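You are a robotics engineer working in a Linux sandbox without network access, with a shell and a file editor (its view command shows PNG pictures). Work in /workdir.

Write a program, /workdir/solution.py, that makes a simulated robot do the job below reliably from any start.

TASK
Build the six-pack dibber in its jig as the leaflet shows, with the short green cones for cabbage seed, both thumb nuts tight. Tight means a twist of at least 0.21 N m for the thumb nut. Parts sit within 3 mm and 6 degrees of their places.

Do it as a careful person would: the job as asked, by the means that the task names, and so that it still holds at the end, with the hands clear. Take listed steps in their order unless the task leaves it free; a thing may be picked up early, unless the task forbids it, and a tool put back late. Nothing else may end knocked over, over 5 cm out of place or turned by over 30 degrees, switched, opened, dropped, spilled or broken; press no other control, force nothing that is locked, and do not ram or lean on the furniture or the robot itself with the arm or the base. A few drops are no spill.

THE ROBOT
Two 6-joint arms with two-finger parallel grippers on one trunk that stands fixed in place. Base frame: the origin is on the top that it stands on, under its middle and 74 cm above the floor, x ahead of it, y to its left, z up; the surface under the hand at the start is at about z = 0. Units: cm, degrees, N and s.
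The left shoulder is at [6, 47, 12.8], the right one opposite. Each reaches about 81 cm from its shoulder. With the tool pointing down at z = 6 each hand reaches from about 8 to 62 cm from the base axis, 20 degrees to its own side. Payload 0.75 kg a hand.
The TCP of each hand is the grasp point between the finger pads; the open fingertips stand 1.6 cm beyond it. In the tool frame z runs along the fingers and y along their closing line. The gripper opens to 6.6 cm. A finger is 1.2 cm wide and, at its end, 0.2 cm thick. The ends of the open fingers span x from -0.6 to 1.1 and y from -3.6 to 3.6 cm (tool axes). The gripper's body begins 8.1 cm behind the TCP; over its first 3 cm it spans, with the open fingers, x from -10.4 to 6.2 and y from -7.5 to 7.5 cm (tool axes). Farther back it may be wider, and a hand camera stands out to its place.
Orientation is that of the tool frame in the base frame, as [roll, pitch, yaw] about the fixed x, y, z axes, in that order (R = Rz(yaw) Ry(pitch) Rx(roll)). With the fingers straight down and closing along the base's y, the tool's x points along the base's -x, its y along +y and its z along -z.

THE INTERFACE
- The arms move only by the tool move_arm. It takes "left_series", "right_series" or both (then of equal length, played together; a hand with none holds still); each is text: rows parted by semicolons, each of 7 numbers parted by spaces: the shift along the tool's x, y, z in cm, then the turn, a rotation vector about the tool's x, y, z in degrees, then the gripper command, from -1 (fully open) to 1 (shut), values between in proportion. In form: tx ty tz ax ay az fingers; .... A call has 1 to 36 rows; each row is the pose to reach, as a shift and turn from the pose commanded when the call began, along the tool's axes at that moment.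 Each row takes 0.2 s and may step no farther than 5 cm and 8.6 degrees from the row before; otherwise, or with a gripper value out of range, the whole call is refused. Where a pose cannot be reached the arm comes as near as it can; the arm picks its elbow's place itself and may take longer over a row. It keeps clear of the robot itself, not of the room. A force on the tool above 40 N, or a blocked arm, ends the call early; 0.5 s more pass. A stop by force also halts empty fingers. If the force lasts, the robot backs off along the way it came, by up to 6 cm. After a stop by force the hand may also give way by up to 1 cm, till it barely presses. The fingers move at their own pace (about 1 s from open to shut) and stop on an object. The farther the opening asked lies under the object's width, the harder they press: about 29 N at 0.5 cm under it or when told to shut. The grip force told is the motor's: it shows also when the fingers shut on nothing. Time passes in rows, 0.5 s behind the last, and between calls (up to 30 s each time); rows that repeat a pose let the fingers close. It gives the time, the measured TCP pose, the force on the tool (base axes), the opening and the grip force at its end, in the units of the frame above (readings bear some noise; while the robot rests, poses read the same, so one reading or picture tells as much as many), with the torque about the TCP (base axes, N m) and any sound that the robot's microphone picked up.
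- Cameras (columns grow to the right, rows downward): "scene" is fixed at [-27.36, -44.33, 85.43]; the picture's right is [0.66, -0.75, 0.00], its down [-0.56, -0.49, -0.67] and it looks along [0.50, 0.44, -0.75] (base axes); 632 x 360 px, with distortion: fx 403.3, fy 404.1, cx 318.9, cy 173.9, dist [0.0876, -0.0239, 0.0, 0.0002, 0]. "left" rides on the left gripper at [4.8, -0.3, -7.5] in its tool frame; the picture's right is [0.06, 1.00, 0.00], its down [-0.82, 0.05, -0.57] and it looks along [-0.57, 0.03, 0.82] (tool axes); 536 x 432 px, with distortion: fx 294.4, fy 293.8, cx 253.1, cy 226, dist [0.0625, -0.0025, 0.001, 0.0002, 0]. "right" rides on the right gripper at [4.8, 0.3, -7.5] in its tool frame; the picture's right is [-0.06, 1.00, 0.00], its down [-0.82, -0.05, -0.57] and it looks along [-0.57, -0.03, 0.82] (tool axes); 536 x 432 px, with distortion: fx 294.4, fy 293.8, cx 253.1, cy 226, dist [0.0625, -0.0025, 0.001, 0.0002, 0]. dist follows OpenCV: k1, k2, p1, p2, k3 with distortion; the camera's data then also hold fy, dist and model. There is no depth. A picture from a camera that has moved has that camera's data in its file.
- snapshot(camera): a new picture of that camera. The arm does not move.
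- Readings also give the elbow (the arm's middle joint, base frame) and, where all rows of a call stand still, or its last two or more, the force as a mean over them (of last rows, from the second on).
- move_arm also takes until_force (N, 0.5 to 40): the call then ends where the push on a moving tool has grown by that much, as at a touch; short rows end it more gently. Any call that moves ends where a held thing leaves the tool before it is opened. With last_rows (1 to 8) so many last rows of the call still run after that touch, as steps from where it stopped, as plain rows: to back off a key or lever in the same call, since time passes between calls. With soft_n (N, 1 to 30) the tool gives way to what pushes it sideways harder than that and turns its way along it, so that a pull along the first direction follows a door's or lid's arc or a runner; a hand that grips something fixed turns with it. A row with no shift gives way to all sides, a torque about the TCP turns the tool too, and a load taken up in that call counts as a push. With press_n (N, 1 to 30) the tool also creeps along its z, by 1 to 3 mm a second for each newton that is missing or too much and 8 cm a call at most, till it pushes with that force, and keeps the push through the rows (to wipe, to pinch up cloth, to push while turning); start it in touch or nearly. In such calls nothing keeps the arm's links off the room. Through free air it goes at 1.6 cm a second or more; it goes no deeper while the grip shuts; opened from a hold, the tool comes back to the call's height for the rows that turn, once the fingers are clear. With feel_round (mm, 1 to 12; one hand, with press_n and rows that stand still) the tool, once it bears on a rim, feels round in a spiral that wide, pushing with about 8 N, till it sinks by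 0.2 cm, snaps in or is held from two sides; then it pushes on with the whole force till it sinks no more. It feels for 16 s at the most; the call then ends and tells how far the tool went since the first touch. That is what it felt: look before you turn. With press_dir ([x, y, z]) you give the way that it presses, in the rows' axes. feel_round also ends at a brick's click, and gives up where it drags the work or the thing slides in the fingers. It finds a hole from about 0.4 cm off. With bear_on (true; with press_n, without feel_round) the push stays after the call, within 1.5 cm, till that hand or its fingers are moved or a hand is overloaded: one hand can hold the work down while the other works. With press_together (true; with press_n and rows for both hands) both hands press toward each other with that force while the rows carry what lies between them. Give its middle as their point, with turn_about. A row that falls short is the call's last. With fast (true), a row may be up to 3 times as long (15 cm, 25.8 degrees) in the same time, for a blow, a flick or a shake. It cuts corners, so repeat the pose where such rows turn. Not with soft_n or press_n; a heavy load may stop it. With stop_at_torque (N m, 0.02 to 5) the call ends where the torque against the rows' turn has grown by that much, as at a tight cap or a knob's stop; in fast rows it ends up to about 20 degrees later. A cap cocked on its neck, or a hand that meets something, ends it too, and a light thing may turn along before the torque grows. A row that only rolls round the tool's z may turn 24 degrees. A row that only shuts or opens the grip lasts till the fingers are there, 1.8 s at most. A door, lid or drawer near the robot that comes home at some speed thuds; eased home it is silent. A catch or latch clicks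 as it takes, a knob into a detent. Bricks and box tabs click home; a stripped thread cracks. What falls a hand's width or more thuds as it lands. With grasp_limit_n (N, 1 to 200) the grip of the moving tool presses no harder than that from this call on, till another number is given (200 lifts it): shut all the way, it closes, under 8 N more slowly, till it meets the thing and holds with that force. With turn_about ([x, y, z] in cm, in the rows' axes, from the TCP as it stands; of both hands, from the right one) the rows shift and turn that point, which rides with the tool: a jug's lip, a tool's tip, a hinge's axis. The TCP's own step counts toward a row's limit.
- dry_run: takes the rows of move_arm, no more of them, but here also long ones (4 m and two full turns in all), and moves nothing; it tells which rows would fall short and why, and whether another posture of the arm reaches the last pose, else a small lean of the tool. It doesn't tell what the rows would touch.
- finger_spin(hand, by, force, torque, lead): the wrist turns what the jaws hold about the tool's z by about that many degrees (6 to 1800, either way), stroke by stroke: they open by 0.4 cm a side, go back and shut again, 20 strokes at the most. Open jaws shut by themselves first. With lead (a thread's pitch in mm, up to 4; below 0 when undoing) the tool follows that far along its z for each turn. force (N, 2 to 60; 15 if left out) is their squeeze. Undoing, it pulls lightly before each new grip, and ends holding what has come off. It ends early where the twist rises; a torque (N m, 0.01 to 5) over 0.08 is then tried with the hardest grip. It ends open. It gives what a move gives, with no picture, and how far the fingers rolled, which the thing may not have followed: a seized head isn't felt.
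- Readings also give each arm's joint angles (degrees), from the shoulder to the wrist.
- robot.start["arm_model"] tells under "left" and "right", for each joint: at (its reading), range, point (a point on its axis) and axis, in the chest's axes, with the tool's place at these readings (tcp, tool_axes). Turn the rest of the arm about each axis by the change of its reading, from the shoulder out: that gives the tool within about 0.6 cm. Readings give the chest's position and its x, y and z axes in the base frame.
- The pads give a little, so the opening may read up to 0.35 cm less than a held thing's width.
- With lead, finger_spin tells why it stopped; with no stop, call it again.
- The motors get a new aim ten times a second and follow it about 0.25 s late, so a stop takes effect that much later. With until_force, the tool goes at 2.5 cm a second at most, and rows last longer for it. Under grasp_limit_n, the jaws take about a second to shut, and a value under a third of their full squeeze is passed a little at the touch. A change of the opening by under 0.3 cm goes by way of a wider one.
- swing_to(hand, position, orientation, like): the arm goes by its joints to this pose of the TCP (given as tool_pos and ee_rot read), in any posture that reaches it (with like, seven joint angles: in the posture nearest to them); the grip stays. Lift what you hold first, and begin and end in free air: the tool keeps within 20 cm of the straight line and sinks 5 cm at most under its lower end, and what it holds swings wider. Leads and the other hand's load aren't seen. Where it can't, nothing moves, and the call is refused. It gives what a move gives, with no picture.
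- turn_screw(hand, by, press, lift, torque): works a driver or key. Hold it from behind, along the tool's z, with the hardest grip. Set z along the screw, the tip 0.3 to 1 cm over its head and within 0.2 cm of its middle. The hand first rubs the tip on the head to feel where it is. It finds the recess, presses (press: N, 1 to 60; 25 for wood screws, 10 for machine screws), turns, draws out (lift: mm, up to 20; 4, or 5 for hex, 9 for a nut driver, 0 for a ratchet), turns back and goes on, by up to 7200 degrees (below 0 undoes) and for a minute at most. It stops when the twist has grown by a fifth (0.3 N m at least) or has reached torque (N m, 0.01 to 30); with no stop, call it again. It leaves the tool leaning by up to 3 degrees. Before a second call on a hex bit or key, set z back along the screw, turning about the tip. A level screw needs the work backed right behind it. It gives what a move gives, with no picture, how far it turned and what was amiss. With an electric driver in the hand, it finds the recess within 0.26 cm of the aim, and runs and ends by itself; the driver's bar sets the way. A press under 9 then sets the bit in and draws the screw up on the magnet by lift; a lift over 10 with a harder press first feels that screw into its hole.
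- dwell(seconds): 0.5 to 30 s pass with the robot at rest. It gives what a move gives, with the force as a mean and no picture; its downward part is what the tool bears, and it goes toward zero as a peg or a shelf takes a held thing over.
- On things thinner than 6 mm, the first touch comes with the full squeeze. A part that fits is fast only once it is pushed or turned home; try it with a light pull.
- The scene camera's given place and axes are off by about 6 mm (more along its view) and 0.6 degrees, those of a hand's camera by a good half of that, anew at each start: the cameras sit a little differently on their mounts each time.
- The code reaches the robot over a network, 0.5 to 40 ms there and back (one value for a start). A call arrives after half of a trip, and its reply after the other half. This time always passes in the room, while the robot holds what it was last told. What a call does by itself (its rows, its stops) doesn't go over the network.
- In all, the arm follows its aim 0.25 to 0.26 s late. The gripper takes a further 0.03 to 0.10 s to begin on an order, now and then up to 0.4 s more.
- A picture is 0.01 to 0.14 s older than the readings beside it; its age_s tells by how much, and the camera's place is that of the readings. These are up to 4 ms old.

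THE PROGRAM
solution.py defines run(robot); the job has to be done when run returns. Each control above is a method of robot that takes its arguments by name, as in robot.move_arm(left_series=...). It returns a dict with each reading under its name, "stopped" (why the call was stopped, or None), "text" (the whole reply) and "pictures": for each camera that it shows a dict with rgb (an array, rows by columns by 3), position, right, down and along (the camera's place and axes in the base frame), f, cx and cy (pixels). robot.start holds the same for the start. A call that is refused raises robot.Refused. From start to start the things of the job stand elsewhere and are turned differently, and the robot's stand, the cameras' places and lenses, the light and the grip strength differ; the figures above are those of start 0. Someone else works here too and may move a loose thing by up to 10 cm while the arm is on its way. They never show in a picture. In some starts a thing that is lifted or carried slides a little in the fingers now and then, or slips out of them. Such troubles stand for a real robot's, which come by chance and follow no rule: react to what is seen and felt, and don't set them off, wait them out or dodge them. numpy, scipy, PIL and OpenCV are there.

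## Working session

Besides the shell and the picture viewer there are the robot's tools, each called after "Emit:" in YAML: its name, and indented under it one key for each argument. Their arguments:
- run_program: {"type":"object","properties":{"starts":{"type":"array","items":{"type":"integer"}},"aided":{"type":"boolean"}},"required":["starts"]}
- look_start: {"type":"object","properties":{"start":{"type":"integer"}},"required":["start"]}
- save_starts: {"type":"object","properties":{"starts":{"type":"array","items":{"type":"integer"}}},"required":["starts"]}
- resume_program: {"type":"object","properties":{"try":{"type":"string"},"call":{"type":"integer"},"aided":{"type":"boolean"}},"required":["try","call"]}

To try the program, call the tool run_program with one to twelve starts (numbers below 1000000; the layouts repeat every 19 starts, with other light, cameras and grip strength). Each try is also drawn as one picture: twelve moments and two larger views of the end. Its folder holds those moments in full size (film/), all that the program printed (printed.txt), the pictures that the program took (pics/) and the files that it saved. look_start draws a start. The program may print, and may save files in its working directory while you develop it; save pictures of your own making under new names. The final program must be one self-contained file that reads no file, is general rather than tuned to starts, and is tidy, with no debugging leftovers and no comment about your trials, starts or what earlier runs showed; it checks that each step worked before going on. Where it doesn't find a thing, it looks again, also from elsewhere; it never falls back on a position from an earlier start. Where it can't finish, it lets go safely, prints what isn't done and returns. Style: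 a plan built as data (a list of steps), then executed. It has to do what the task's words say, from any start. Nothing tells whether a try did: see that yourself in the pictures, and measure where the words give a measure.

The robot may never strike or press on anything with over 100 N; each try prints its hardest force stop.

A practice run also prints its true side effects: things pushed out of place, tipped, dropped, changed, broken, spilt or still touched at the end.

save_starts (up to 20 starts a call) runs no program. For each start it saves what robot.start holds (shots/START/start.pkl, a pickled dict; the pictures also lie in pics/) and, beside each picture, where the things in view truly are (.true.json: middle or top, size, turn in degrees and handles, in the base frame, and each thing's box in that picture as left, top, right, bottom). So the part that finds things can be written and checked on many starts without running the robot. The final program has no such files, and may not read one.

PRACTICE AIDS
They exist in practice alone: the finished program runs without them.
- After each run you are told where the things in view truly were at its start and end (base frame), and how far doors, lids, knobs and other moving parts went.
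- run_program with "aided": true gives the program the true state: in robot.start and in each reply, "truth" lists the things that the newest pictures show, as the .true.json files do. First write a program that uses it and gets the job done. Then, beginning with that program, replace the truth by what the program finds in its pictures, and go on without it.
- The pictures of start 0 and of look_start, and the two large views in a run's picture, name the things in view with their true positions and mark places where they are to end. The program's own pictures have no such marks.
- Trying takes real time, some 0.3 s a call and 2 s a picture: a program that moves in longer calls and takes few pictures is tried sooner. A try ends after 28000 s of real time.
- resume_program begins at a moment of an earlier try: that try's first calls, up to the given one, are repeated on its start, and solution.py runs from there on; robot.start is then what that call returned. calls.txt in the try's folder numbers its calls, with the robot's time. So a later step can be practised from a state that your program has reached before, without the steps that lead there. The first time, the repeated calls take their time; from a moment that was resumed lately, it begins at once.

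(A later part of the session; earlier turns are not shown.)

```bash
cd /workdir && cat src/45_parts.py src/50_routes.py
```

```text
# ---------------------------------------------------------------- the parts

Grip = namedtuple("Grip", "tool width tilt cost seats")
Grip.__doc__ = "The tool's pose in the part's frame, and whether the part can be fitted from there."
Sign = namedtuple("Sign", "z pattern yaws least postures")
Sign.__doc__ = "How a part shows on a chart at a height, the least answer that counts, and its poses about that spot."


def grips(spots, width, overshoot, tilts, seats=(1, 0), easy_tilt=30):
    """Grips with the fingertips so far beyond a spot, tilted about their closing line but reaching no lower.

    Those with a tilt in the range of seats will do for fitting the part.
    """
    holds = []
    for spot in spots:
        for tilt in tilts:
            rise = max(0, 0.55 * abs(np.sin(np.radians(tilt))) - overshoot * (1 - np.cos(np.radians(tilt))))
            tool = frame(spot + rise * UP, turn(1, tilt) @ POINTING_DOWN) @ frame((-0.3, 0, overshoot - FINGERTIP))
            holds.append(Grip(tool, width, tilt, (tilt / easy_tilt) ** 2 + (spot[0] / 2.2) ** 2, seats[0] <= tilt <= seats[1]))
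    return holds


def disc_pattern(hole, radius, border):
    return lambda x, y: 2 * ((np.hypot(x, y) < radius) & (np.hypot(x, y) >= hole)) - (np.hypot(x, y) < radius + border)


class Kind:
    """A kind of part. Its pieces are (half x, half y, bottom, top); round kinds turn freely about their z.

    Rests are poses in which it stays on the bench; from a tipping it falls into one of them.
    A tube is the same from both ends, and shows by its sides when it lies.
    """

    def __init__(self, name, count, shade, is_round, pieces, contours, signs, holds, rests=(frame(),), tippings=(), tube=None):
        self.name, self.count, self.shade, self.is_round = name, count, shade, is_round
        self.pieces, self.contours, self.signs, self.grips, self.tube = pieces, contours, signs, holds, tube
        self.height = max(piece[3] for piece in pieces)
        self.turns = frame(rot=turn(2, np.arange(0, 360, 15 if is_round else 180)))
        if tube:
            self.turns = np.r_[self.turns, self.tilted(self.turns, 180)]
        self.skin = np.concatenate([ring(x, z, count=8) if is_round else corners(x * part, y, z)
                                    for x, y, *ends in pieces for z in ends for part in ((1,) if is_round else (1, 0.6, 0.2))])
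        self.rests, self.tippings = self.grounded(rests), self.grounded(tippings)

    def grounded(self, poses):
        """The poses shifted onto the bench at the origin."""
        return [shifted(pose, -apply(pose, self.skin)[:, 2].min() * UP - self.middle(pose) * (1, 1, 0)) for pose in poses]

    def spheres(self):
        """Rows of x, y, z and radius that about cover the part."""
        x, y = np.max(self.pieces, 0)[:2]
        radius = y if self.is_round else self.height / 2 + 0.2
        spots = [np.linspace(-max(half - radius, 0), max(half - radius, 0), int(np.ceil(half / radius - 1e-6)))
                 for half in (x, y, self.height / 2)]
        return np.array([(a, b, c + self.height / 2, radius) for a in spots[0] for b in spots[1] for c in spots[2]])

    def middle(self, pose):
        return apply(pose, (0, 0, self.height / 2))

    def tilted(self, pose, degrees):
        middle = frame((0, 0, self.height / 2))
        return pose @ middle @ frame(rot=turn(1, degrees)) @ inverse(middle)

    def fit(self, views, guess, doubt, solids=(), reaches=(7, 4, 2, 2)):
        """Fits the part, turning it about its middle. Returns its pose and the share of its outline that fits."""
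        middle = frame((0, 0, self.height / 2))
        contours = self.tube if self.tube and lean(guess) > 45 else self.contours
        contours = [contour._replace(points=contour.points - middle[:3, 3]) for contour in contours]
        doubt = np.multiply(doubt, (1, 1, 1, 1, 1, not self.is_round))
        pose, share, _ = fit(views, contours, guess @ middle, doubt, solids, reaches)
        return pose @ inverse(middle), share

    def locate(self, views, guess, shift, solids):
        """Fits a part that is at rest; one that stands on the bench comes out upright, one sunk into things fits ill."""
        doubt = (shift, shift, shift, 6, 0 if self.tube else 6, 4)
        pose, share = self.fit(views, guess, doubt, solids) if lean(guess) > 0 else (guess, 0)
        if lean(pose) < 14 and abs(self.middle(pose)[2] - self.height / 2) < 0.6 or lean(guess) == 0:
            upright = self.fit(views, on_bench(*apply(pose, (0, 0, 0.8 * self.height))[:2], heading(pose[:3, 0])),
                               (shift, shift, 0.04, 0, 0, 3), solids)
            if self.is_round or upright[1] > share - 0.15:
                pose, share = upright
        skin = apply(pose, self.skin)
        sunk = min([skin[:, 2].min()] + [solid.distance(skin).min() for solid in solids]) < -0.6
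        return levelled(pose) if self.is_round and lean(pose) > 0 else pose, 0 if sunk else share


def best_fit(fits):
    return max(fits, key=lambda result: result[1])


def levelled(pose):
    """The same pose of a round thing, turned about its axis till its y is level."""
    return frame(pose[:3, 3], turn(2, heading(pose[:3, 2])) @ turn(1, lean(pose)))


def attitudes(yaws, pitches=(0,), rolls=(0,)):
    return frame(rot=np.array([turn(2, yaw) @ turn(1, pitch) @ turn(0, roll) for yaw in yaws for pitch in pitches for roll in rolls]))


def bar(name, shade, half_width, height, overshoot):
    rounded = np.concatenate([corners(9 - inset, half_width - inset, z, height - z) for inset, z in ((0.1, 0), (0.03, 0.03), (0, 0.1))])
    contours = [Contour("body", rounded, shade)] + [Contour("hole", ring(0.5, height, stud), "light") for stud in STUDS]
    postures = attitudes([0], (0, -7, 7, -15, 15, -25, 25), (0, -15, 15, -40, 40, -65, 65, -90, 90)) @ frame(-height * UP)
    signs = [Sign(z, box_pattern(9, half_width, 1), np.arange(0, 180, 4), 0.3, postures) for z in (height, 4, 6.5, 9)]
    holds = grips([(x, 0, height / 2) for x in (0, -2, 2, -4, 4)], 2 * half_width, overshoot, np.arange(-45, 46, 5), (-35, 35))
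    edgewise = [grip._replace(tool=frame(height / 2 * UP, turn(0, roll)) @ grip.tool, cost=grip.cost + 3) for roll in (-90, 90)
                for grip in grips([(x, 0, half_width - 0.4) for x in (0, -3, 3)], height, 0.6, np.arange(-30, 31, 15))]
    return Kind(name, 1, shade, False, [(9, half_width, 0, height)], contours, signs, holds + edgewise,
                attitudes((0, 90)), attitudes((0, 45, 90, 135), rolls=(-39, 39)))


FALLEN_CONE = np.concatenate([attitudes(range(0, 360, 15), (0, 20, 38, 51, 64, 76, 90, 110, 180)) @ frame(-z * UP) for z in (3.5, 2.7)])
CONE = Kind("short cone", 6, "green", True, [(1.05, 1.05, 3, 4), (0.7, 0.7, 1.5, 3), (0.3, 0.3, 0.4, 1.5)],
            [Contour("body", np.r_[ring(1.05, 3), ring(1.05, 4)], "greenish"),
             Contour("body", np.r_[ring(0.7, 3), ring(0.7, 1.7), ring(0.08, 0)], "greenish")],
            [Sign(z, disc_pattern(0, 1.0, 0), [0], 0.55, FALLEN_CONE) for z in (3.5, 2.3, 1.1, 6.6)],
            grips([(0, 0, 3.5)], 2.1, 0.6, np.arange(-75, 76, 5), (-75, 75))
            + [grip._replace(cost=grip.cost + 2) for grip in grips([(0, 0, 3.5)], 2.1, 0.27, np.arange(-105, 106, 15), (-75, 75))]
            + grips([(0, 0, 1.9)], 1.4, 0.18, (-120, -105, -90, -75, 75, 90, 105, 120))
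            + grips([(0, 0, 2.15)], 1.4, 0.4, (-165, -150, -135, 135, 150, 165), easy_tilt=70),
            attitudes(range(0, 360, 45), [76]), attitudes(range(0, 360, 45), [115]))
KEEPER = bar("keeper plate", "blue", 2.8, 1.2, 0.35)
HANDLE = bar("handle", "brown", 1.2, 2.0, 0.6)
SPACER = Kind("spacer", 2, "grey", True, [(1, 1, 0, 4)],
              [Contour("face", ring(1, 4), "light"), Contour("hole", ring(0.48, 4), "light")],
              [Sign(4, disc_pattern(0.45, 1, 0.5), [0], 0.3, frame([-4 * UP])),
               Sign(1.6, box_pattern(1.8, 0.7, 0.8), np.arange(0, 180, 15), 0.4, frame([(-2, 0, -0.6)], turn(1, 90)))],
              grips([(0, 0, 3)], 2.0, 0.9, np.arange(-60, 61, 5), (-25, 50))
              + grips([(0, 0, 2.7)], 2.0, 0.35, (-90, -75, -60, -50, -40, 40, 50, 60, 75, 90)),
              [frame(), *attitudes(range(0, 180, 45), [90])], tube=[Contour("body", np.r_[ring(1, 0), ring(1, 4)], "light")])
NUT = Kind("thumb nut", 2, "black", True, [(1.6, 1.6, 0.6, 1.8), (0.9, 0.9, 0, 0.6)],
           [Contour("body", np.r_[ring(1.56, 0.65), ring(1.53, 1.75)], "dark"), Contour("hole", ring(0.39, 1.8), "light"),
            Contour("body", np.r_[ring(0.9, 0), ring(0.9, 0.65)], "dark"), Contour("hole", ring(0.39, 0), "light")],
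           [Sign(1.3, disc_pattern(0, 1.5, 1.2), [0], 0.3, np.r_[
               shifted(attitudes([0], (0, 180)), -0.4 * UP), attitudes(range(0, 360, 30), (35, 90))] @ frame(-0.9 * UP))],
           grips([(0, 0, 1.2)], 3.2, 0.55, (-45, -35, -27, -20, -13, 0, 13, 20, 27, 35, 45), (-20, 20), 10)
           + grips([(0, 0, 1.2)], 3.2, 0.55, (-60, 60), easy_tilt=30)
           + grips([(0, 0, 0.6)], 3.2, 0.25, (-150, -135, -120, 120, 135, 150), easy_tilt=70),
           [frame(), *attitudes(range(0, 360, 45), [90])])
KINDS = [CONE, KEEPER, SPACER, HANDLE, NUT]
SLIDING = [KEEPER, SPACER, HANDLE]


class Part:
    def __init__(self, kind, pose):
        self.kind, self.pose, self.seat = kind, pose, None

    @property
    def middle(self):
        return self.kind.middle(self.pose)

    def solids(self, alike=False):
        return [Solid(self.pose @ frame((0, 0, bottom)), x, y, top - bottom, x * self.kind.is_round, alike)
                for x, y, bottom, top in self.kind.pieces]

    def distance(self, point):
        return min(solid.distance(point) for solid in self.solids())


def fill(views, kind, poses, solids):
    """How much of the part's shade the views show where it would be at each pose."""
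    points = apply(poses, (kind.skin - (0, 0, kind.height / 2)) * 0.85 + (0, 0, kind.height / 2))
    total = weights = 0
    for view in views:
        camera = view.camera
        shown = view.shows(points.reshape(-1, 3), camera, solids).reshape(points.shape[:2])
        total = total + shown * view.shade(kind.shade, view.colours(view.pixels(points, camera)))
        weights = weights + shown
    return (total / np.maximum(weights, 1)).mean(-1) - np.maximum(-points[..., 2].min(-1), 0)


def likeliest(views, kind, guesses, solids):
    """The few poses near the guesses that fill the part's shade best, by ever finer random search."""
    rng, middle = np.random.default_rng(0), frame((0, 0, kind.height / 2))
    for spread in (1.0, 0.7, 0.35):
        nudges = from_row(spread * rng.normal(0, (0.5, 0.5, 0.5, 10, 10, 0), (700, 6)))
        tries = guesses[np.arange(len(nudges)) % len(guesses)] @ middle @ nudges @ inverse(middle)
        guesses = tries[np.argsort(-fill(views, kind, tries, solids))[:int(20 * spread)]]
    return guesses[:3]


def showing(views, spot, solids):
    """The nearest views that show a spot."""
    return sorted((view for view in views if view.shows(spot[None], view.camera, solids)[0]),
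                  key=lambda view: length(view.camera[:3, 3] - spot))[:8]


def seek(views, kind, chart, solids, known):
    """The parts of a kind that the views show on a chart, other than the known parts; the surest first."""
    peaks, found = [], []
    for sign in kind.signs:
        image = chart.merge(views, kind.shade, sign.z, solids)[0]
        score, yaw = chart.match(image, sign.pattern, 3 if kind.is_round else 11, sign.yaws)
        peaks += [(*peak, sign) for peak in chart.peaks(score, yaw, sign.least, 1.8, kind.count + 3)]
    for score, x, y, yaw, sign in sorted(peaks, key=lambda peak: -peak[0]):
        spot, sure = np.array([x, y, sign.z]), known + [part for _, share, part in found if share > 0.7]
        about = [solid for solid in solids if solid.distance(spot) < 25]
        if any(part.distance(spot) < 1 for part in sure) or any(solid.distance(spot) < 0 for solid in about):
            continue
        near = showing(views, spot, about)
        if len(near) < 2 or any(solid.distance(spot) < 0.4 for solid in KEPT_FREE):
            continue
        guesses = frame(spot, turn(2, yaw)) @ sign.postures
        fits = [kind.locate(near, guesses[0], 0.5, about)]
        if fits[0][1] < (0.7 if kind.is_round else 0.88):
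            others = likeliest(near, kind, guesses, about) if len(guesses) > 30 else guesses[1:]
            fits += [kind.locate(near, guess, 0.4, about) for guess in others]
        pose, share = best_fit(fits)
        DEBUG and print(kind.name, round(score, 2), spot, len(near), round(share, 2), kind.middle(pose), lean(pose).round())
        if share > 0.45:
            found.append((share + score / 2 + 0.03 * len(near) + 0.25 * (lean(pose) == 0), share, Part(kind, pose)))
        if share > 0.88 and kind.count == 1:
            break
    parts = []
    for _, _, part in sorted(found, key=lambda entry: -entry[0]):
        if all(other.distance(part.middle) > 0.6 for other in known + parts):
            parts.append(part)
    return parts


# ---------------------------------------------------------------- routes and viewpoints

TRAVEL_ROOM = 3.0


def room(chain, joints, spheres, solids):
    """The distance of each sphere of an arm from the bench, the solids and, for the hand, the upper arm."""
    centres, radii = chain.spheres(joints, spheres)
    out, upper_arm = centres - chain.shoulder, unit(centres[..., -1:, :] - chain.shoulder)
    own = length(out - np.clip(np.sum(out * upper_arm, -1), 0, UPPER_ARM)[..., None] * upper_arm) - 4
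    own[..., len(spheres):] = np.inf
    return np.min([centres[..., 2], own] + [solid.distance(centres) for solid in solids], 0) - radii


def raised(joints, degrees):
    """The arm swung up at the shoulder, the hand kept about as it points."""
    return np.clip(joints + np.array([0, -1, 0, 0, 1, 0]) * degrees, np.minimum(JOINT_LOW, joints),
                   np.maximum(JOINT_HIGH, joints))


def climb(chain, joints, rise):
    """Waypoints straight up while the arm reaches, then up by the shoulder at about a degree for each cm."""
    steps = np.arange(1.0, rise + 0.5)
    upright = chain.joints(shifted(chain.pose(joints), steps[:, None] * UP))
    count = int(np.cumprod(within_limits(upright) & (abs(upright - joints).max(-1) < 60)).sum())
    waypoints = list(upright[:count][::-3][::-1])
    return waypoints + ([raised(([joints] + waypoints)[-1], rise - count)] if count < len(steps) else [])


def route(chain, start, goal, spheres, solids):
    """Joint waypoints that keep their distance, which may only be less close to both ends."""
    rng, rises = np.random.default_rng(0), (0, 4, 8, 13, 19, 26)
    ups, downs = [climb(chain, start, rise) for rise in rises], [climb(chain, goal, rise)[::-1] for rise in rises]
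    options = [ups[a] + downs[b] + [goal] for a, b in sorted(np.ndindex(len(rises), len(rises)), key=sum)]
    for a, b in rng.integers(0, 4, (60, 2)):
        detour = np.clip((start + goal) / 2 + rng.normal((0, -25, 20, 0, 0, 0), 20), JOINT_LOW, JOINT_HIGH)
        options.append(ups[a] + [detour] + downs[b] + [goal])
    best, best_spare = None, -np.inf
    for option in options:
        knots = [start] + option
        path = np.vstack([np.linspace(a, b, int(abs(b - a).max() / 2) + 2) for a, b in zip(knots, knots[1:])])
        free = room(chain, path, spheres, solids).min(-1)
        gone = np.r_[0, np.cumsum(length(np.diff(chain.pose(path)[:, :3, 3], axis=0)))]
        spare = (free - np.minimum(TRAVEL_ROOM, np.minimum(free[0] + np.maximum(gone - 5, 0) / 3,
                                                           free[-1] + np.maximum(gone[-1] - gone - 5, 0) / 3))).min()
        if spare > -0.15:
            return option
        if spare > best_spare and free.min() > min(1.0, free[0], free[-1]) - 0.3:
            best, best_spare = option, spare
    if best is None:
        raise Setback("there is no clear way for the arm")
    return best


def viewpoints(arm, target, distances, solids, hiding, rng):
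    """Joint angles from which the hand camera sees the target points."""
    tries = 4000
    towards = turn(2, rng.uniform(0, 360, tries)) @ turn(1, 180 - 42 * np.sqrt(rng.random(tries)))
    cameras = frame(target.mean(0) - rng.uniform(*distances, (tries, 1)) * towards[:, :, 2],
                    towards @ turn(2, rng.uniform(0, 360, tries)) @ turn(0, -18))
    joints = arm.chain.joints(cameras @ inverse(arm.mount))
    usable = within_limits(joints) & within_limits(joints + 6) & within_limits(joints - 6) & (abs(joints[:, 3]) < 65)
    joints, eyes = joints[usable], cameras[usable, :3, 3]
    usable = room(arm.chain, joints, hand_spheres(FINGER_OPEN), solids).min(-1) > TRAVEL_ROOM + 1
    for solid in hiding:
        usable &= np.array([solid.hides(eye, target).mean() < 0.3 for eye in eyes], bool)
    return joints[usable]


def unlikeness(joints, other):
    return length((joints - other) * (1, 1, 1, 1, 1, 0.4))


def most_unlike(joints, count):
    """So many of the sets of joint angles, as unlike each other as can be."""
    chosen = []
    while len(chosen) < min(count, len(joints)):
        chosen.append(joints[np.min([unlikeness(joints, other) for other in chosen or [joints.mean(0)]], 0).argmax()])
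    return sorted(chosen, key=lambda angles: angles[5])
```

```bash
cd /workdir && cat src/55_grasps.py src/70_job.py
```

```text
# ---------------------------------------------------------------- choosing how to carry a part

LOOK_BACK, LIFT, PLAY, RELAY_COST = 7.0, 3.0, 1.0, 3.0
Goal = namedtuple("Goal", "pose hover drop seat")
Goal.__doc__ = "Where a part is to be; how high above that its way down begins and it is let go; its seat, if any."
Carry = namedtuple("Carry", "cost part arm grip take goal")
Carry.__doc__ = "The next move of a part: take is its present pose, turned about its axis to suit the grip."


def strain(arm, tools, spheres, solids):
    """The cost of taking the tool through poses (first axis): infinite if out of reach or in collision."""
    joints = arm.chain.joints(tools)
    usable = (within_limits(joints) & (joints[..., 2] - arm.offsets[2] > 25)).all(0) & (np.ptp(joints, axis=0) < 45).all(-1)
    cost = np.full(usable.shape, np.inf)
    if usable.any():
        joints, spot = joints[:, usable], tools[0][usable][0, :3, 3]
        solids = [solid for solid in solids if solid.distance(spot) < 16 + 4 * solid.half[2]]
        need = np.r_[0.07 + 0.045 * (FINGERTIP - spheres[:, 2]), [2.0] * 8]
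        spare = (room(arm.chain, joints, spheres, solids) / need).min((0, 2))
        elbow, roll, bend, spin = np.moveaxis(joints[..., 2:] - (max(arm.offsets[2], 0), 0, 0, 0), -1, 0)
        excess = np.stack([(48 - elbow) / 12, (39 - elbow) / 4, (elbow - 150) / 12, (abs(roll) - 50) / 30,
                           (bend - 110) / 12, (35 - bend) / 12, (abs(spin) - 60) / 130])
        crowding = 2 * np.maximum(3.5 / np.maximum(spare, 1) - 1, 0)
        cost[usable] = np.where(spare > 1, crowding + (np.maximum(excess, 0).max(1) ** 2).sum(0), np.inf)
    return cost


def grip_costs(arms, kind, pose, rises, backs, solids):
    """For each arm, turn of the part and grip: the cost of being there, so much higher and so much farther back."""
    tools = (pose @ kind.turns)[:, None] @ np.array([grip.tool for grip in kind.grips])
    tools = np.array([shifted(tools, rise * UP) for rise in rises] + [tools @ frame(-back * UP) for back in backs])
    widths, costs = np.array([grip.width for grip in kind.grips]), np.zeros((len(arms), *tools.shape[1:3]))
    for cost, arm in zip(costs, arms):
        for width in set(widths):
            cost[:, widths == width] = strain(arm, tools[:, :, widths == width], hand_spheres(width + PLAY), solids)
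    return costs


def lift_from(pose):
    """How far a part goes straight up when it is taken; one that may hang on the studs has to come off them."""
    return max(STUD_TOP + 0.6 - pose[2, 3], LIFT) if pose[2, 3] > PLATE_TOP + 1.5 else LIFT


def way_down(goal):
    return np.linspace(goal.drop, goal.hover, int((goal.hover - goal.drop) / 2.5) + 2)


def plan_carry(arms, parts, goals, solids, rests, dislike):
    """Shares out the goals among the parts and returns the best move to make now, if need be to one of the rests.

    solids(part) lists all that is in the way of that part; rests() lists free places on the bench;
    dislike is an added cost for each arm, turn of the part and grip.
    """
    kind = parts[0].kind
    own = np.array([grip.cost for grip in kind.grips])
    unfit = np.array([0 if grip.seats else np.inf for grip in kind.grips])

    def taking(pose, part):
        return grip_costs(arms, kind, pose, (0, lift_from(pose)), (LOOK_BACK / 3, LOOK_BACK), solids(part)) + own + dislike

    def putting(goal):
        costs = grip_costs(arms, kind, goal.pose, way_down(goal), (), solids(parts[0] if len(parts) == 1 else None))
        return costs.min(1) + (0 if goal.seat is None else unfit)

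    def table(takes, puts):
        return np.array([[(take.min(1) + put).min() for put in puts] for take in takes])

    takes, puts = [taking(part.pose, part) for part in parts], [putting(goal) for goal in goals]
    totals, stops = table(takes, puts)[:, None], list(goals)
    if totals[:, 0][linear_sum_assignment(np.minimum(totals[:, 0], 99))].max() > 2 * RELAY_COST:
        stops += rests()
        puts += [putting(rest) for rest in stops[len(goals):]]
        onward = table([taking(rest.pose, parts[0]) for rest in stops[len(goals):]], puts) + RELAY_COST
        if onward.size:
            direct, between = onward[:, :len(goals)], onward[:, len(goals):]
            remaining = np.minimum(direct, (between[:, :, None] + direct).min(1))
            totals = np.concatenate([totals, table(takes, puts[len(goals):])[:, :, None] + remaining], 1)
    p, g = min(zip(*linear_sum_assignment(np.minimum(totals.min(1), 99))), key=lambda pair: totals[pair[0], :, pair[1]].min())
    via = totals[p, :, g].argmin()
    stop = len(goals) + via - 1 if via else g
    costs = takes[p] + puts[stop][:, None]
    a, t, h = np.unravel_index(costs.argmin(), costs.shape)
    return Carry(totals[p, via, g], parts[p], arms[a], kind.grips[h], parts[p].pose @ kind.turns[t], stops[stop])


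def free_rests(kind, poses, solids):
    """Places on the bench for a part in such poses, with room about them and where both hands can best reach."""
    spots = np.array([(x, y, 1) for x in range(14, 53, 2) for y in range(-30, 31, 2)], float)
    span = np.hypot(spots[:, 0] - 6, abs(spots[:, 1]) + 47)
    rests = []
    for rest in poses:
        points = spots[:, None] + apply(rest, kind.spheres()[:, :3])
        free = np.min([solid.distance(points).min(1) for solid in solids], 0) - kind.spheres()[0, 3]
        merit = np.where(free > 1.5, np.minimum(free, 7) - 0.6 * np.maximum(span - 51, 0), -np.inf)
        for _ in range(2 if lean(rest) else 4):
            if np.isfinite(merit.max()):
                spot = spots[merit.argmax()]
                rests.append(Goal(shifted(rest, spot - UP), LIFT, 0.1, None))
                merit[length(spots - spot) < 12] = -np.inf
    return rests


def plan_nudge(arms, part, solids, rng):
    """A push with shut fingers that takes a part out into the open: the arm, the 'grip' it begins at, and the shift."""
    skin, spheres = apply(part.pose, part.kind.skin), hand_spheres(0)
    least = min(0.1, *(solid.distance(skin).min() for solid in solids)) - 0.1
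    pushes = []
    for way in turn(2, np.arange(0, 360, 15))[:, :, 0]:
        for shift in way * np.arange(1.0, 7)[:, None]:
            if min(solid.distance(skin + shift).min() for solid in solids) < least:
                break
            pushes.append((min(5, *(solid.distance(part.middle + shift + 2 * UP) for solid in solids))
                           + 0.1 * length(shift) - 0.1 * length(part.middle + shift - (30, 0, 0)) + 0.7 * rng.random(), shift))
    swings, slants = turn(2, rng.uniform(0, 360, 300)), 35 * rng.random(300)
    hands = frame(rot=swings @ turn(1, slants) @ turn(2, rng.uniform(0, 360, 300)) @ POINTING_DOWN)
    for _, shift in sorted((push for push in pushes if length(push[1]) > 1.5), key=lambda push: -push[0])[:40]:
        start = part.middle + unit(shift) * (((skin - part.middle) @ unit(shift)).min() - 1)
        start[2] = (skin[:, 2].min() + part.middle[2]) / 2 + 0.1
        tools = shifted(hands, start) @ frame((-0.3, 0, -FINGERTIP))
        shift = shift + unit(shift)
        path = np.array([tools, shifted(tools, shift / 2), shifted(tools, shift), tools @ frame(-LOOK_BACK * UP)])
        hidden = np.maximum(-tools[:, :3, 0] @ unit(shift), 0)
        costs = np.array([strain(arm, path, spheres, solids) + slants / 20 + 2 * hidden for arm in arms])
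        a, t = np.unravel_index(costs.argmin(), costs.shape)
        if np.isfinite(costs[a, t]) and min(solid.distance(tools[t, :3, 3]) for solid in part.solids()) > 0.5:
            return arms[a], Grip(inverse(part.pose) @ tools[t], -PLAY, 0, 0, False), shift
    raise Setback(f"no hand gets at the {part.kind.name}")


# ---------------------------------------------------------------- the bench

PARKED = np.array([0.0, -22, 95, 0, 102, 0])
SURVEY = np.array([[7, 4, 82, -16, 106, -56], [85, -38, 118, -29, 111, -73], [29, 11, 52, -14, 102, -140],
                   [91, -21, 95, -20, 72, -149], [104, -14, 83, 5, 112, 76], [39, -11, 90, 24, 69, 142],
                   [34, 14, 50, 38, 98, 121], [22, 18, 46, 36, 107, 111]], float)
SEEN = 0.55
PITCH, NUT_HOME = 0.125, 13.9


def seats(jig, kind):
    """Where the parts of a kind go."""
    if kind is CONE:
        return [Goal(jig @ frame((*hole, PLATE_TOP - 3)), 3.8, 0.4, i) for i, hole in enumerate(HOLES)]
    z, drop = {KEEPER: (6.7, 0.2), SPACER: (7.9, 0.2), HANDLE: (11.9, 0.2), NUT: (STUD_TOP - 0.15, -0.3)}[kind]
    return [Goal(jig @ frame((*spot, z)), STUD_TOP + 0.6 - z, drop, i)
            for i, spot in enumerate(STUDS if kind.is_round else [(0, 0)])]


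class Bench:
    """What is known of the bench, and the ways to learn more and to move the arms over it."""

    def __init__(self, robot):
        self.arms = [Arm(robot, "left"), Arm(robot, "right")]
        self.jig = self.leaflet = self.block = None
        self.views, self.plate_traces, self.parts = [], [], []
        self.rng, self.setbacks = np.random.default_rng(0), 0

    def fixtures(self):
        solids = ROBOT_SOLIDS + (jig_solids(self.jig) if self.jig is not None else [])
        return solids + (leaflet_solids(self.leaflet) if self.leaflet is not None else [])

    def hiding(self):
        """The known things that are not parts."""
        return self.fixtures() + ([Solid(self.block, 9.5, 5, BLOCK_TOP)] if self.block is not None else [])

    def in_sight(self, but=None):
        return self.hiding() + [solid for part in self.parts if part is not but
                                for solid in part.solids(but is not None and part.kind is but.kind)]

    def obstacles(self, but=None):
        solids = self.in_sight(but) + KEPT_FREE + (UNSEEN_SOLIDS[1:] if self.leaflet is None else [])
        return solids + ([Solid(self.block, 8.2, 3.6, BLOCK_TOP + 1)] if self.block is not None else UNSEEN_SOLIDS[:1])

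    def loose(self, kind):
        return [part for part in self.parts if part.kind is kind and part.seat is None]

    def seated(self, kind):
        return [part for part in self.parts if part.kind is kind and part.seat is not None]

    def missing(self, kind):
        return kind.count - sum(part.kind is kind for part in self.parts)

    def free_seats(self, kind):
        return [goal for goal in seats(self.jig, kind) if goal.seat not in [part.seat for part in self.seated(kind)]]

    def travel(self, arm, goal, opening=None, part=None, held=None):
        """Takes an arm to joint angles, with the other arm out of the way; held is the part's pose in the hand."""
        for other in self.arms:
            if other is not arm and abs(other.joints - PARKED).max() > 12:
                self.drive(other, PARKED)
        self.drive(arm, goal, opening, part, held)

    def drive(self, arm, goal, opening=None, part=None, held=None):
        spheres = hand_spheres(arm.opening)
        if opening is not None:
            spheres = np.r_[spheres, hand_spheres(opening)]
        if part is not None:
            load = part.kind.spheres()
            spheres = np.r_[spheres, np.c_[apply(held, load[:, :3]), load[:, 3]]]
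        waypoints = route(arm.chain, arm.joints, goal, spheres, self.obstacles(part))
        arm.reset_aim()
        arm.asked_opening = arm.asked_opening if opening is None else opening
        stopped = arm.follow(waypoints)
        if stopped:
            raise Setback(stopped)

    def look_from(self, arm, places):
        views = []
        for joints in places:
            self.travel(arm, joints, FINGER_OPEN)
            views.append(arm.look())
        return views

    def viewpoints(self, arm, target, distances, hiding=()):
        return viewpoints(arm, target, distances, self.obstacles(), hiding, self.rng)

    def survey(self):
        """Views of the whole bench; from the second time on, from somewhat other places."""
        views, varied = [], bool(self.views)
        for arm in self.arms:
            places = np.clip(SURVEY + varied * self.rng.normal(0, (8, 2, 2, 8, 4, 25), SURVEY.shape), JOINT_LOW, JOINT_HIGH)
            free = room(arm.chain, places, hand_spheres(FINGER_OPEN), self.obstacles()).min(-1) > TRAVEL_ROOM
            views += self.look_from(arm, np.where(free[:, None], places, SURVEY))
        return views

    def look_about(self, spot):
        arm, target = self.arms[int(spot[1] < 0)], ring(3, spot[2], spot, 8)
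        places = self.viewpoints(arm, target, (24, 34), [solid for solid in self.hiding() if solid.distance(target).min() > 0.3])
        return self.look_from(arm, most_unlike(places, 5)) or self.survey()

    def follow_plate(self, views):
        """The plate has some play in the jig. Tells whether the views show where it is now."""
        solids = stud_solids(self.jig) + [solid for part in self.parts for solid in part.solids()]
        pose, share, traces = fit(views, PLATE_CONTOURS, self.jig, (0.15, 0.15, 0, 0, 0, 0.7), solids)
        LOG_TEXT("plate %.2f %d %s" % (share, sum(trace.sought.sum() for trace in traces), to_row(inverse(self.jig) @ pose)))
        SHOTS.append(("plate", views[0], -1, pose, share, self.jig, TAP and TAP.n))
        if share < 0.7 or sum(trace.sought.sum() for trace in traces) < 80:
            return False
        for part in self.parts:
            if part.seat is not None:
                part.pose = pose @ inverse(self.jig) @ part.pose
        self.jig = pose
        return True

    def sight_plate(self, arm, like):
        """Looks steeply down on the plate, with the arm in a posture like the given one."""
        middle = apply(self.jig, (0, 0, PLATE_TOP))
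        places = self.viewpoints(arm, middle[None], (21, 27))
        slants = angle_between((arm.chain.pose(places) @ arm.mount)[:, :3, 3] - middle, UP)
        for joints in places[np.argsort(unlikeness(places, like) + 2 * slants)[:40:15]]:
            if self.follow_plate(self.look_from(arm, [joints])):
                return

    def review(self, views):
        """Brings all that is loose up to date with new views."""
        self.block = find_block(views, self.fixtures(), self.jig, self.block)
        for part in [part for part in self.parts if part.seat is None]:
            near = showing(views, part.middle, self.in_sight(part))
            if len(near) > 1 and part.kind.locate(near, part.pose, 0.02, self.in_sight(part))[1] < SEEN - 0.1:
                self.parts.remove(part)
        chart = Chart((-24, -58), (72, 58))
        for kind in KINDS:
            if self.missing(kind):
                solids = self.hiding() + [solid for part in self.parts if part.seat is not None for solid in part.solids()]
                self.parts += seek(views, kind, chart, solids, self.parts)[:self.missing(kind)]
        LOG_PARTS(self, views)

    def search(self, part, spot):
        """Looks for a part that is not where it should be: in the free seats, about a spot, then everywhere."""
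        self.parts.remove(part)
        part.seat, views = None, self.look_about(spot)
        for goal in self.free_seats(part.kind):
            near = showing(views, apply(goal.pose, (0, 0, part.kind.height + 1)), [])
            if near and (self.check_seat(part, goal, near) or self.check_studs(part, goal, near)):
                self.parts.append(part)
                break
        self.review(views)
        if any(self.missing(kind) for kind in KINDS):
            self.review(self.survey() + views)

    def check_seat(self, part, goal, views):
        """Takes the part as seated if the views show it so. A nut may be anywhere along its thread."""
        kind, travel = part.kind, goal.pose[2, 3] - NUT_HOME if part.kind is NUT else 0
        pose, share = best_fit(kind.fit(views, shifted(goal.pose, -depth * UP), (0.1, 0.1, 0.15, 0.7, 0.7, 0.7), self.in_sight(part))
                               for depth in np.arange(0, travel + 0.1, 0.375))
        seat = shifted(goal.pose, -np.clip(goal.pose[2, 3] - pose[2, 3], 0, travel) * UP)
        LOG("placed", views[0], kind, pose, share, goal.pose)
        if share < SEEN or length(kind.middle(pose) - kind.middle(seat)) > 0.5 or lean(pose) > 6:
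            return False
        part.pose, part.seat = seat, goal.seat
        return True

    def check_studs(self, part, goal, views):
        """Takes the part as loose on the studs if the views show it stuck on its way down them."""
        if part.kind not in SLIDING:
            return False
        kind = part.kind
        guesses = [kind.tilted(shifted(goal.pose, rise * UP), tilt) for rise in np.arange(goal.hover - 1.9, 0.4, -0.7)
                   for tilt in ((0,) if kind.is_round else (-5, 0, 5))]
        pose, share = best_fit(kind.fit(views[:4], guess, (0.1, 0.1, 0.3, 2, 2, 0.7), self.in_sight(part)) for guess in guesses)
        LOG("stuck", views[0], kind, pose, share, goal.pose)
        if share > SEEN:
            part.pose = pose
        return share > SEEN
```

```bash
cd /workdir && cat src/80_fit.py
```

```text
# ---------------------------------------------------------------- handling the parts

class Hand:
    """An arm at work on one part."""

    def __init__(self, bench, part, arm, grip):
        self.bench, self.part, self.kind, self.arm, self.grip = bench, part, part.kind, arm, grip
        self.held, self.taken = inverse(grip.tool), None
        self.opening = min(grip.width + PLAY, FINGER_OPEN)

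    def holds(self):
        return self.arm.asked_opening == 0 and any(abs(self.arm.opening - grip.width) < 0.45 for grip in self.kind.grips)

    def tool_for(self, pose, rise=0.0):
        return shifted(pose, rise * UP) @ inverse(self.held)

    def approach(self):
        """Brings the open fingers around the part, seeing it from ever closer by."""
        arm, part = self.arm, self.part
        self.bench.travel(arm, arm.chain.joints(self.tool_for(part.pose) @ frame(-LOOK_BACK * UP)), self.opening)
        for back, tolerance in ((LOOK_BACK / 3, 0.2), (0, 0.08)):
            view = arm.look()
            doubt = (0.4, 0.4, 0, 0, 0, 2) if lean(part.pose) < 0.1 else (0.1, 0.2, 0.1, 2, 2, 2)
            pose, share = self.kind.fit([view], part.pose, doubt, self.bench.in_sight(part), (12, 7, 4, 2))
            LOG("before", view, self.kind, pose, share, part.pose)
            if share < SEEN - 0.1 * (not back):
                raise Setback(f"the {self.kind.name} is not where it was")
            part.pose, goal = pose, self.tool_for(pose) @ frame(-back * UP)
            if room(arm.chain, arm.chain.joints(goal), hand_spheres(self.opening), self.bench.obstacles(part)).min() < -0.1:
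                raise Setback(f"there is no room for the hand at the {self.kind.name}")
            if arm.line(goal):
                raise Setback("the hand met something")
            arm.settle(goal, tolerance)

    def close(self):
        self.arm.set_fingers(0)
        self.taken = self.arm.pose
        if not self.holds():
            raise Setback(f"the {self.kind.name} is not in the grip")

    def pick(self):
        self.approach()
        for _ in range(3):
            if self.arm.resting:
                self.arm.line(shifted(self.arm.pose, 0.1 * UP), touching=True)
        self.close()
        error = apply(inverse(self.arm.pose), self.part.middle) - self.kind.middle(self.held)
        self.held = shifted(self.held, error * (1, 0, 1))
        self.measure()
        if self.arm.line(shifted(self.arm.pose, lift_from(self.part.pose) * UP)):
            raise Setback(f"the {self.kind.name} did not come along")
        self.measure()

    def measure(self):
        """Sees how the part sits in the fingers. It may have slid down in them, and a long one may have tipped."""
        if not self.holds():
            raise Setback(f"the {self.kind.name} has left the grip")
        kind, view, solids = self.kind, self.arm.look(), self.bench.in_sight(self.part)
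        tool = view.camera @ inverse(self.arm.mount)
        guess = tool @ self.held
        if kind.is_round:
            from_above = abs(unit(view.camera[:3, 3] - kind.middle(guess)) @ guess[:3, 2]) > 0.6
            doubt = wider = (0.2 * from_above, 0.1, 0.2 * (not from_above), 0, 0, 0)
            slides = [shifted(guess, -fall * UP) for fall in (0, 0.3, 0.6)]
        else:
            doubt, wider = (0.2, 0.1, 0.2, 0.5, 2, 0.5), (0.3, 0.1, 0.3, 1, 5, 1)
            slides = [kind.tilted(shifted(guess, -fall * UP), tilt) for fall in (0, 0.5) for tilt in (0, -10, 10)]
        pose, share = best_fit(kind.fit([view], guess, doubt, solids, reaches) for reaches in ((12, 7, 4, 2), (4, 3, 2)))
        LOG("held", view, kind, pose, share, guess)
        if share < 0.85:
            slid, better = best_fit(kind.fit([view], slide, wider, solids, (16, 10, 6, 3, 2)) for slide in slides)
            LOG("slid", view, kind, slid, better, guess)
            if better > max(share + 0.12, 0.85 if kind.is_round else SEEN):
                pose, share = slid, 0 if kind is NUT and guess[2, 3] - slid[2, 3] > 0.5 else better
        if share < 0.35 and self.grip.seats:
            raise Setback(f"the {kind.name} sits badly in the fingers")
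        if share < SEEN and not self.grip.seats:
            pose = guess
        self.part.pose, self.held = pose, inverse(tool) @ pose

    def best_turn(self, goal):
        """How to turn the part at the goal, how far the hand can roll on from there, and at what height to let go."""
        solids = self.bench.obstacles(self.part)
        for drop in goal.drop + np.array([0, 0.25, 0.5, 0.8]):
            tools = np.array([self.tool_for(goal.pose @ self.kind.turns, rise) for rise in way_down(goal._replace(drop=drop))])
            costs = strain(self.arm, tools, hand_spheres(self.opening), solids)
            if np.isfinite(costs.min()):
                rolls = arcs(np.isfinite(costs))
                best = (costs - rolls * (self.kind is NUT and goal.seat is not None)).argmin()
                return self.kind.turns[best], rolls[best], drop
        raise Setback(f"the {self.kind.name} cannot be set down as it sits in the fingers")

    def put(self, goal):
        """Sets the part down, by stages and as far as it goes."""
        arm = self.arm
        turned, arc, drop = self.best_turn(goal)
        pose = goal.pose @ turned
        above = arm.chain.joints(self.tool_for(pose, goal.hover))
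        self.bench.travel(arm, raised(above, 3), part=self.part, held=self.held)
        arm.follow([above], APPROACH_STEP)
        self.measure()
        self.align(pose, goal.hover, 0.3 if goal.seat is None else 0.07)
        if goal.seat is None or self.kind is CONE:
            self.lower(pose, goal.hover, drop)
        elif self.kind is NUT:
            self.roll(shifted(self.find_thread(pose, goal.hover, drop), drop * UP), 0, arc)
        else:
            self.slide_on(pose, goal.hover)
        self.withdraw(goal.hover - drop)
        self.part.pose = goal.pose
        if goal.seat is not None and not self.bench.check_seat(self.part, goal, [arm.look()]):
            raise Setback(f"the {self.kind.name} is not in its place")

    def align(self, pose, rise, tolerance):
        self.arm.settle(self.tool_for(pose, rise), tolerance, apply(self.held, self.kind.skin))

    def height_over(self, pose):
        return (apply(self.arm.pose @ self.held, self.kind.skin) - apply(pose, self.kind.skin))[:, 2].max()

    def lower(self, pose, start, end):
        for rise in np.linspace(start, end, int((start - end) / 2) + 2)[1:]:
            if self.arm.line(self.tool_for(pose, rise), FITTING_STEP, touching=True) or self.height_over(pose) > rise + 1:
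                raise Setback(f"the {self.kind.name} does not go down into its place")
            LOG_TEXT("down %.1f lag %.2f" % (rise, self.height_over(pose) - rise))

    def beside_studs(self):
        middle = self.kind.middle(self.arm.pose @ self.held)
        return all(length((middle - goal.pose[:3, 3])[:2]) > 0.75 for goal in seats(self.bench.jig, self.kind))

    def on_studs(self):
        """Whether the held part is down past the threads, from where pulling it off would lift the plate."""
        underside = self.kind.middle(self.arm.pose @ self.held)[2] - self.kind.height / 2
        return self.kind in SLIDING and underside < STUD_SHOULDER - 0.7 and not self.beside_studs()

    def slide_on(self, pose, hover):
        """Feels the part down over the studs' tops and shoulders; if it sticks there, it starts afresh a little aside."""
        jams = 0
        for attempt in range(14):
            before = self.height_over(pose)
            self.arm.feel_down(max(before, 1))
            if not (self.kind.is_round and self.holds()):
                self.measure()
            LOG_TEXT("felt %.2f -> %.2f aside %.2f" % (before, self.height_over(pose), length((self.kind.middle(self.arm.pose @ self.held) - pose[:3, 3])[:2])))
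            stuck = self.height_over(pose) > before - 0.4
            jams += stuck and self.on_studs()
            if self.beside_studs() or stuck and not self.on_studs():
                self.arm.line(shifted(self.arm.pose, (hover + 0.5 - self.height_over(pose)) * UP))
                self.arm.reset_aim()
                self.measure()
                self.align(pose @ spiral(0.06, attempt), hover, 0.07)
            elif self.height_over(pose) < 0.6 or jams == 3:
                self.opening = min(self.opening + 1.4, FINGER_OPEN)
                return
        raise Setback(f"the {self.kind.name} does not go onto the studs")

    def find_thread(self, pose, hover, drop):
        """Dabs a nut on the stud's top, and round about, till it sinks into the lead-in. Returns its pose there."""
        places, heights = [pose] + [pose @ spiral(0.11, count) for count in range(4, 16)], []
        for place in places:
            self.dab(place, hover, drop)
            heights.append(self.height_over(pose))
            if heights[-1] < max(max(heights) - 0.15, 0.04):
                return place
        place = places[np.argmin(np.subtract(heights, 0.06 * (np.arange(len(places)) == 0)))]
        self.dab(place, hover, drop)
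        return place

    def dab(self, pose, hover, drop):
        if self.height_over(pose) < hover - 0.3:
            self.arm.line(self.tool_for(pose, hover))
            self.align(pose, hover, 0.07)
        self.lower(pose, hover, drop)

    def roll(self, pose, start, end, **options):
        """Turns the hand along a nut's thread, between two angles from the nut's pose."""
        angles = np.linspace(start, end, int(abs(end - start) / 10) + 2)[1:]
        tools = self.tool_for(pose @ frame(-PITCH * angles[:, None] / 360 * UP, turn(2, -angles)))
        return self.arm.follow(self.arm.chain.joints(tools), touching=True, **options)

    def withdraw(self, rise):
        """Opens the fingers and takes them up and away; with one under the part, they first draw back."""
        arm, joints = self.arm, self.arm.joints
        arm.set_fingers(max(self.opening, arm.opening))
        if not arm.aim_known:
            arm.guess_aim()
        if abs(arm.pose[2, 1]) > 0.5:
            joints = arm.chain.joints(arm.pose @ frame(-2.5 * UP))
        arm.follow([joints] + climb(arm.chain, joints, max(rise, 2) + 3), APPROACH_STEP)

    def put_back(self):
        """Sets a part that is still held down the way it lay: in the open, or else where it was taken."""
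        arm, solids = self.arm, self.bench.obstacles(self.part)
        if length(arm.pose[:3, 3] - self.taken[:3, 3]) > 1:
            poses = self.kind.grounded(attitudes(range(0, 360, 45)) @ self.taken @ self.held)
            tools = np.array([self.taken] + [self.tool_for(rest.pose) for rest in free_rests(self.kind, poses, solids)])
            costs = strain(arm, np.array([tools, shifted(tools, LIFT * UP)]), hand_spheres(self.opening), solids)
            tool = tools[np.r_[20, costs[1:]].argmin()]
            if length(self.part.middle - self.bench.jig[:3, 3]) < 20:
                arm.follow(climb(arm.chain, arm.joints, max(STUD_TOP + 1 - self.part.pose[2, 3], 1)), APPROACH_STEP)
            self.bench.travel(arm, arm.chain.joints(shifted(tool, LIFT * UP)), part=self.part, held=self.held)
            arm.line(shifted(tool, 0.1 * UP), FITTING_STEP, touching=True)
        self.part.pose = arm.pose @ self.held

    def carry(self, goal):
        """Moves the part to the goal. After a setback it is put back and looked for."""
        if goal.seat is not None and self.kind is not CONE:
            self.bench.sight_plate(self.arm, self.arm.chain.joints(self.tool_for(goal.pose @ self.best_turn(goal)[0], goal.hover)))
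            goal = seats(self.bench.jig, self.kind)[goal.seat]
        try:
            self.pick()
            self.put(goal)
        except MISHAPS as setback:
            LOG_TEXT(setback)
            if self.holds() and not self.on_studs():
                self.put_back()
            spot = self.kind.middle(self.arm.pose @ self.held) if self.arm.asked_opening == 0 else self.part.middle
            self.withdraw(3)
            self.bench.search(self.part, np.minimum(spot, (np.inf, np.inf, PLATE_TOP)))
            raise

    def nudge(self, shift):
        """Pushes the part over the bench and looks where it has got to."""
        try:
            self.approach()
            self.arm.line(shifted(self.tool_for(self.part.pose), shift), FITTING_STEP, touching=True)
        finally:
            self.withdraw(4)
            self.bench.search(self.part, self.part.middle + shift / 2)


def spiral(spacing, count):
    """Small shifts that cover a disc ever wider."""
    return frame(spacing * np.sqrt(count) * turn(2, 137.5 * count)[:, 0])


def arcs(free):
    """For each of the turns of a round part: by how many degrees the hand can roll on from there, clockwise."""
    return np.array([max(np.cumprod(np.roll(free[::-1], k + 1)).sum() - 1, 0) for k in range(len(free))]) * 360 / len(free)


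# ---------------------------------------------------------------- the thumb nuts

SNUG, TIGHT, AMPLY_TIGHT, TWIST_PER_DEGREE = 0.17, 0.33, 0.41, 0.006
OVER_NUT = 1.6


class Spinner(Hand):
    """A hand that turns a nut on its stud, stroke by stroke. The twists that it reads include up to 0.1 N m of friction."""

    def __init__(self, bench, nut, enough_arc):
        poses = frame(nut.pose[:3, 3]) @ NUT.turns
        options = [(arm, grip, arcs(np.isfinite(strain(
            arm, np.array([shifted(poses @ grip.tool, rise * UP) for rise in (-0.5, OVER_NUT)]),
            hand_spheres(grip.width + 1.3), bench.obstacles(nut))))) for arm in bench.arms for grip in NUT.grips if grip.seats]
        arm, grip, arc = max(options, key=lambda option: min(option[2].max(), enough_arc + option[2].max() / 100)
                             - 2 * abs(option[1].tilt))
        if not arc.max():
            raise Setback("no hand can turn the thumb nut")
        super().__init__(bench, nut, arm, grip)
        self.opening, self.arc, nut.pose = grip.width + 1.3, arc.max(), poses[arc.argmax()]
        self.turned, self.step = 0, 6

    def roll_back(self, tolerance):
        """Opens and returns to where a stroke begins, over the nut so that the fingers cannot catch on the handle."""
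        arm, nut = self.arm, self.part
        arm.set_fingers(self.opening)
        arm.line(shifted(arm.pose, OVER_NUT * UP))
        arm.reset_aim()
        nut.pose = shifted(nut.pose, -min(PITCH * self.turned / 360, nut.pose[2, 3] - NUT_HOME) * UP)
        if self.roll(shifted(nut.pose, OVER_NUT * UP), self.turned, 0):
            raise Setback("the hand met something")
        arm.settle(self.tool_for(nut.pose, OVER_NUT), 0.25)
        arm.line(self.tool_for(nut.pose))
        arm.settle(self.tool_for(nut.pose), tolerance)
        self.turned = 0

    def advance(self, degrees, **options):
        """Turns on by so many degrees, as far as the stroke allows. Returns why it was stopped, or None."""
        start, self.turned = self.turned, min(self.turned + degrees, self.arc)
        stopped = self.roll(self.part.pose, start, self.turned, **options)
        if stopped:
            self.turned = max((heading(self.part.pose[:3, 0]) - heading((self.arm.pose @ self.held)[:3, 0]) + 10) % 360 - 10, 1)
        if not self.holds():
            raise Setback("the thumb nut has left the grip")
        return stopped

    def spin(self):
        """Whole strokes, while the nut is far from the handle and turns freely."""
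        while self.part.pose[2, 3] > NUT_HOME + 0.3:
            self.close()
            stopped = self.advance(self.arc, stop_at_torque=0.14)
            LOG_TEXT("spin %d z %.2f %s" % (self.turned, self.part.pose[2, 3], self.arm.pose[:3, 3]))
            self.roll_back(0.13)
            if stopped:
                return

    def stroke(self, wanted):
        """One stroke, by steps that grow while the nut runs free and shorten near the wanted twist. Returns the most."""
        idle = self.arm.mean_twist()
        self.close()
        end, most, twist = self.arc, 0, 0
        while self.turned < end and most < wanted and not TIGHT < most > twist + 0.07:
            if self.advance(self.step):
                raise Setback("the hand met something")
            twist = self.arm.mean_twist() - idle
            LOG_TEXT("turn %d %.2f w %.2f z %.2f idle %.2f" % (self.turned, twist, self.arm.opening, self.part.pose[2, 3], idle))
            most = max(most, twist)
            if most < SNUG - 0.02:
                self.step = min(2.5 * self.step, 42)
            else:
                longest = 1.4 * self.step if self.step < 15 else 10
                self.step, end = np.clip(0.5 * (wanted - most) / TWIST_PER_DEGREE, 5, longest), min(end, self.turned + 60)
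        return most

    def turn_to(self, wanted):
        """Turns till the twist is read; three strokes that get the nut tight before the fingers slip also do."""
        self.spin()
        tight = 0
        for _ in range(int(3000 / self.arc) + 10):
            most = self.stroke(wanted)
            tight += most > TIGHT
            if most >= wanted or tight == 3:
                return
            self.step = self.step if most < SNUG - 0.02 else 6
            self.roll_back(0.08)
        raise Setback("the thumb nut does not get tight")
```

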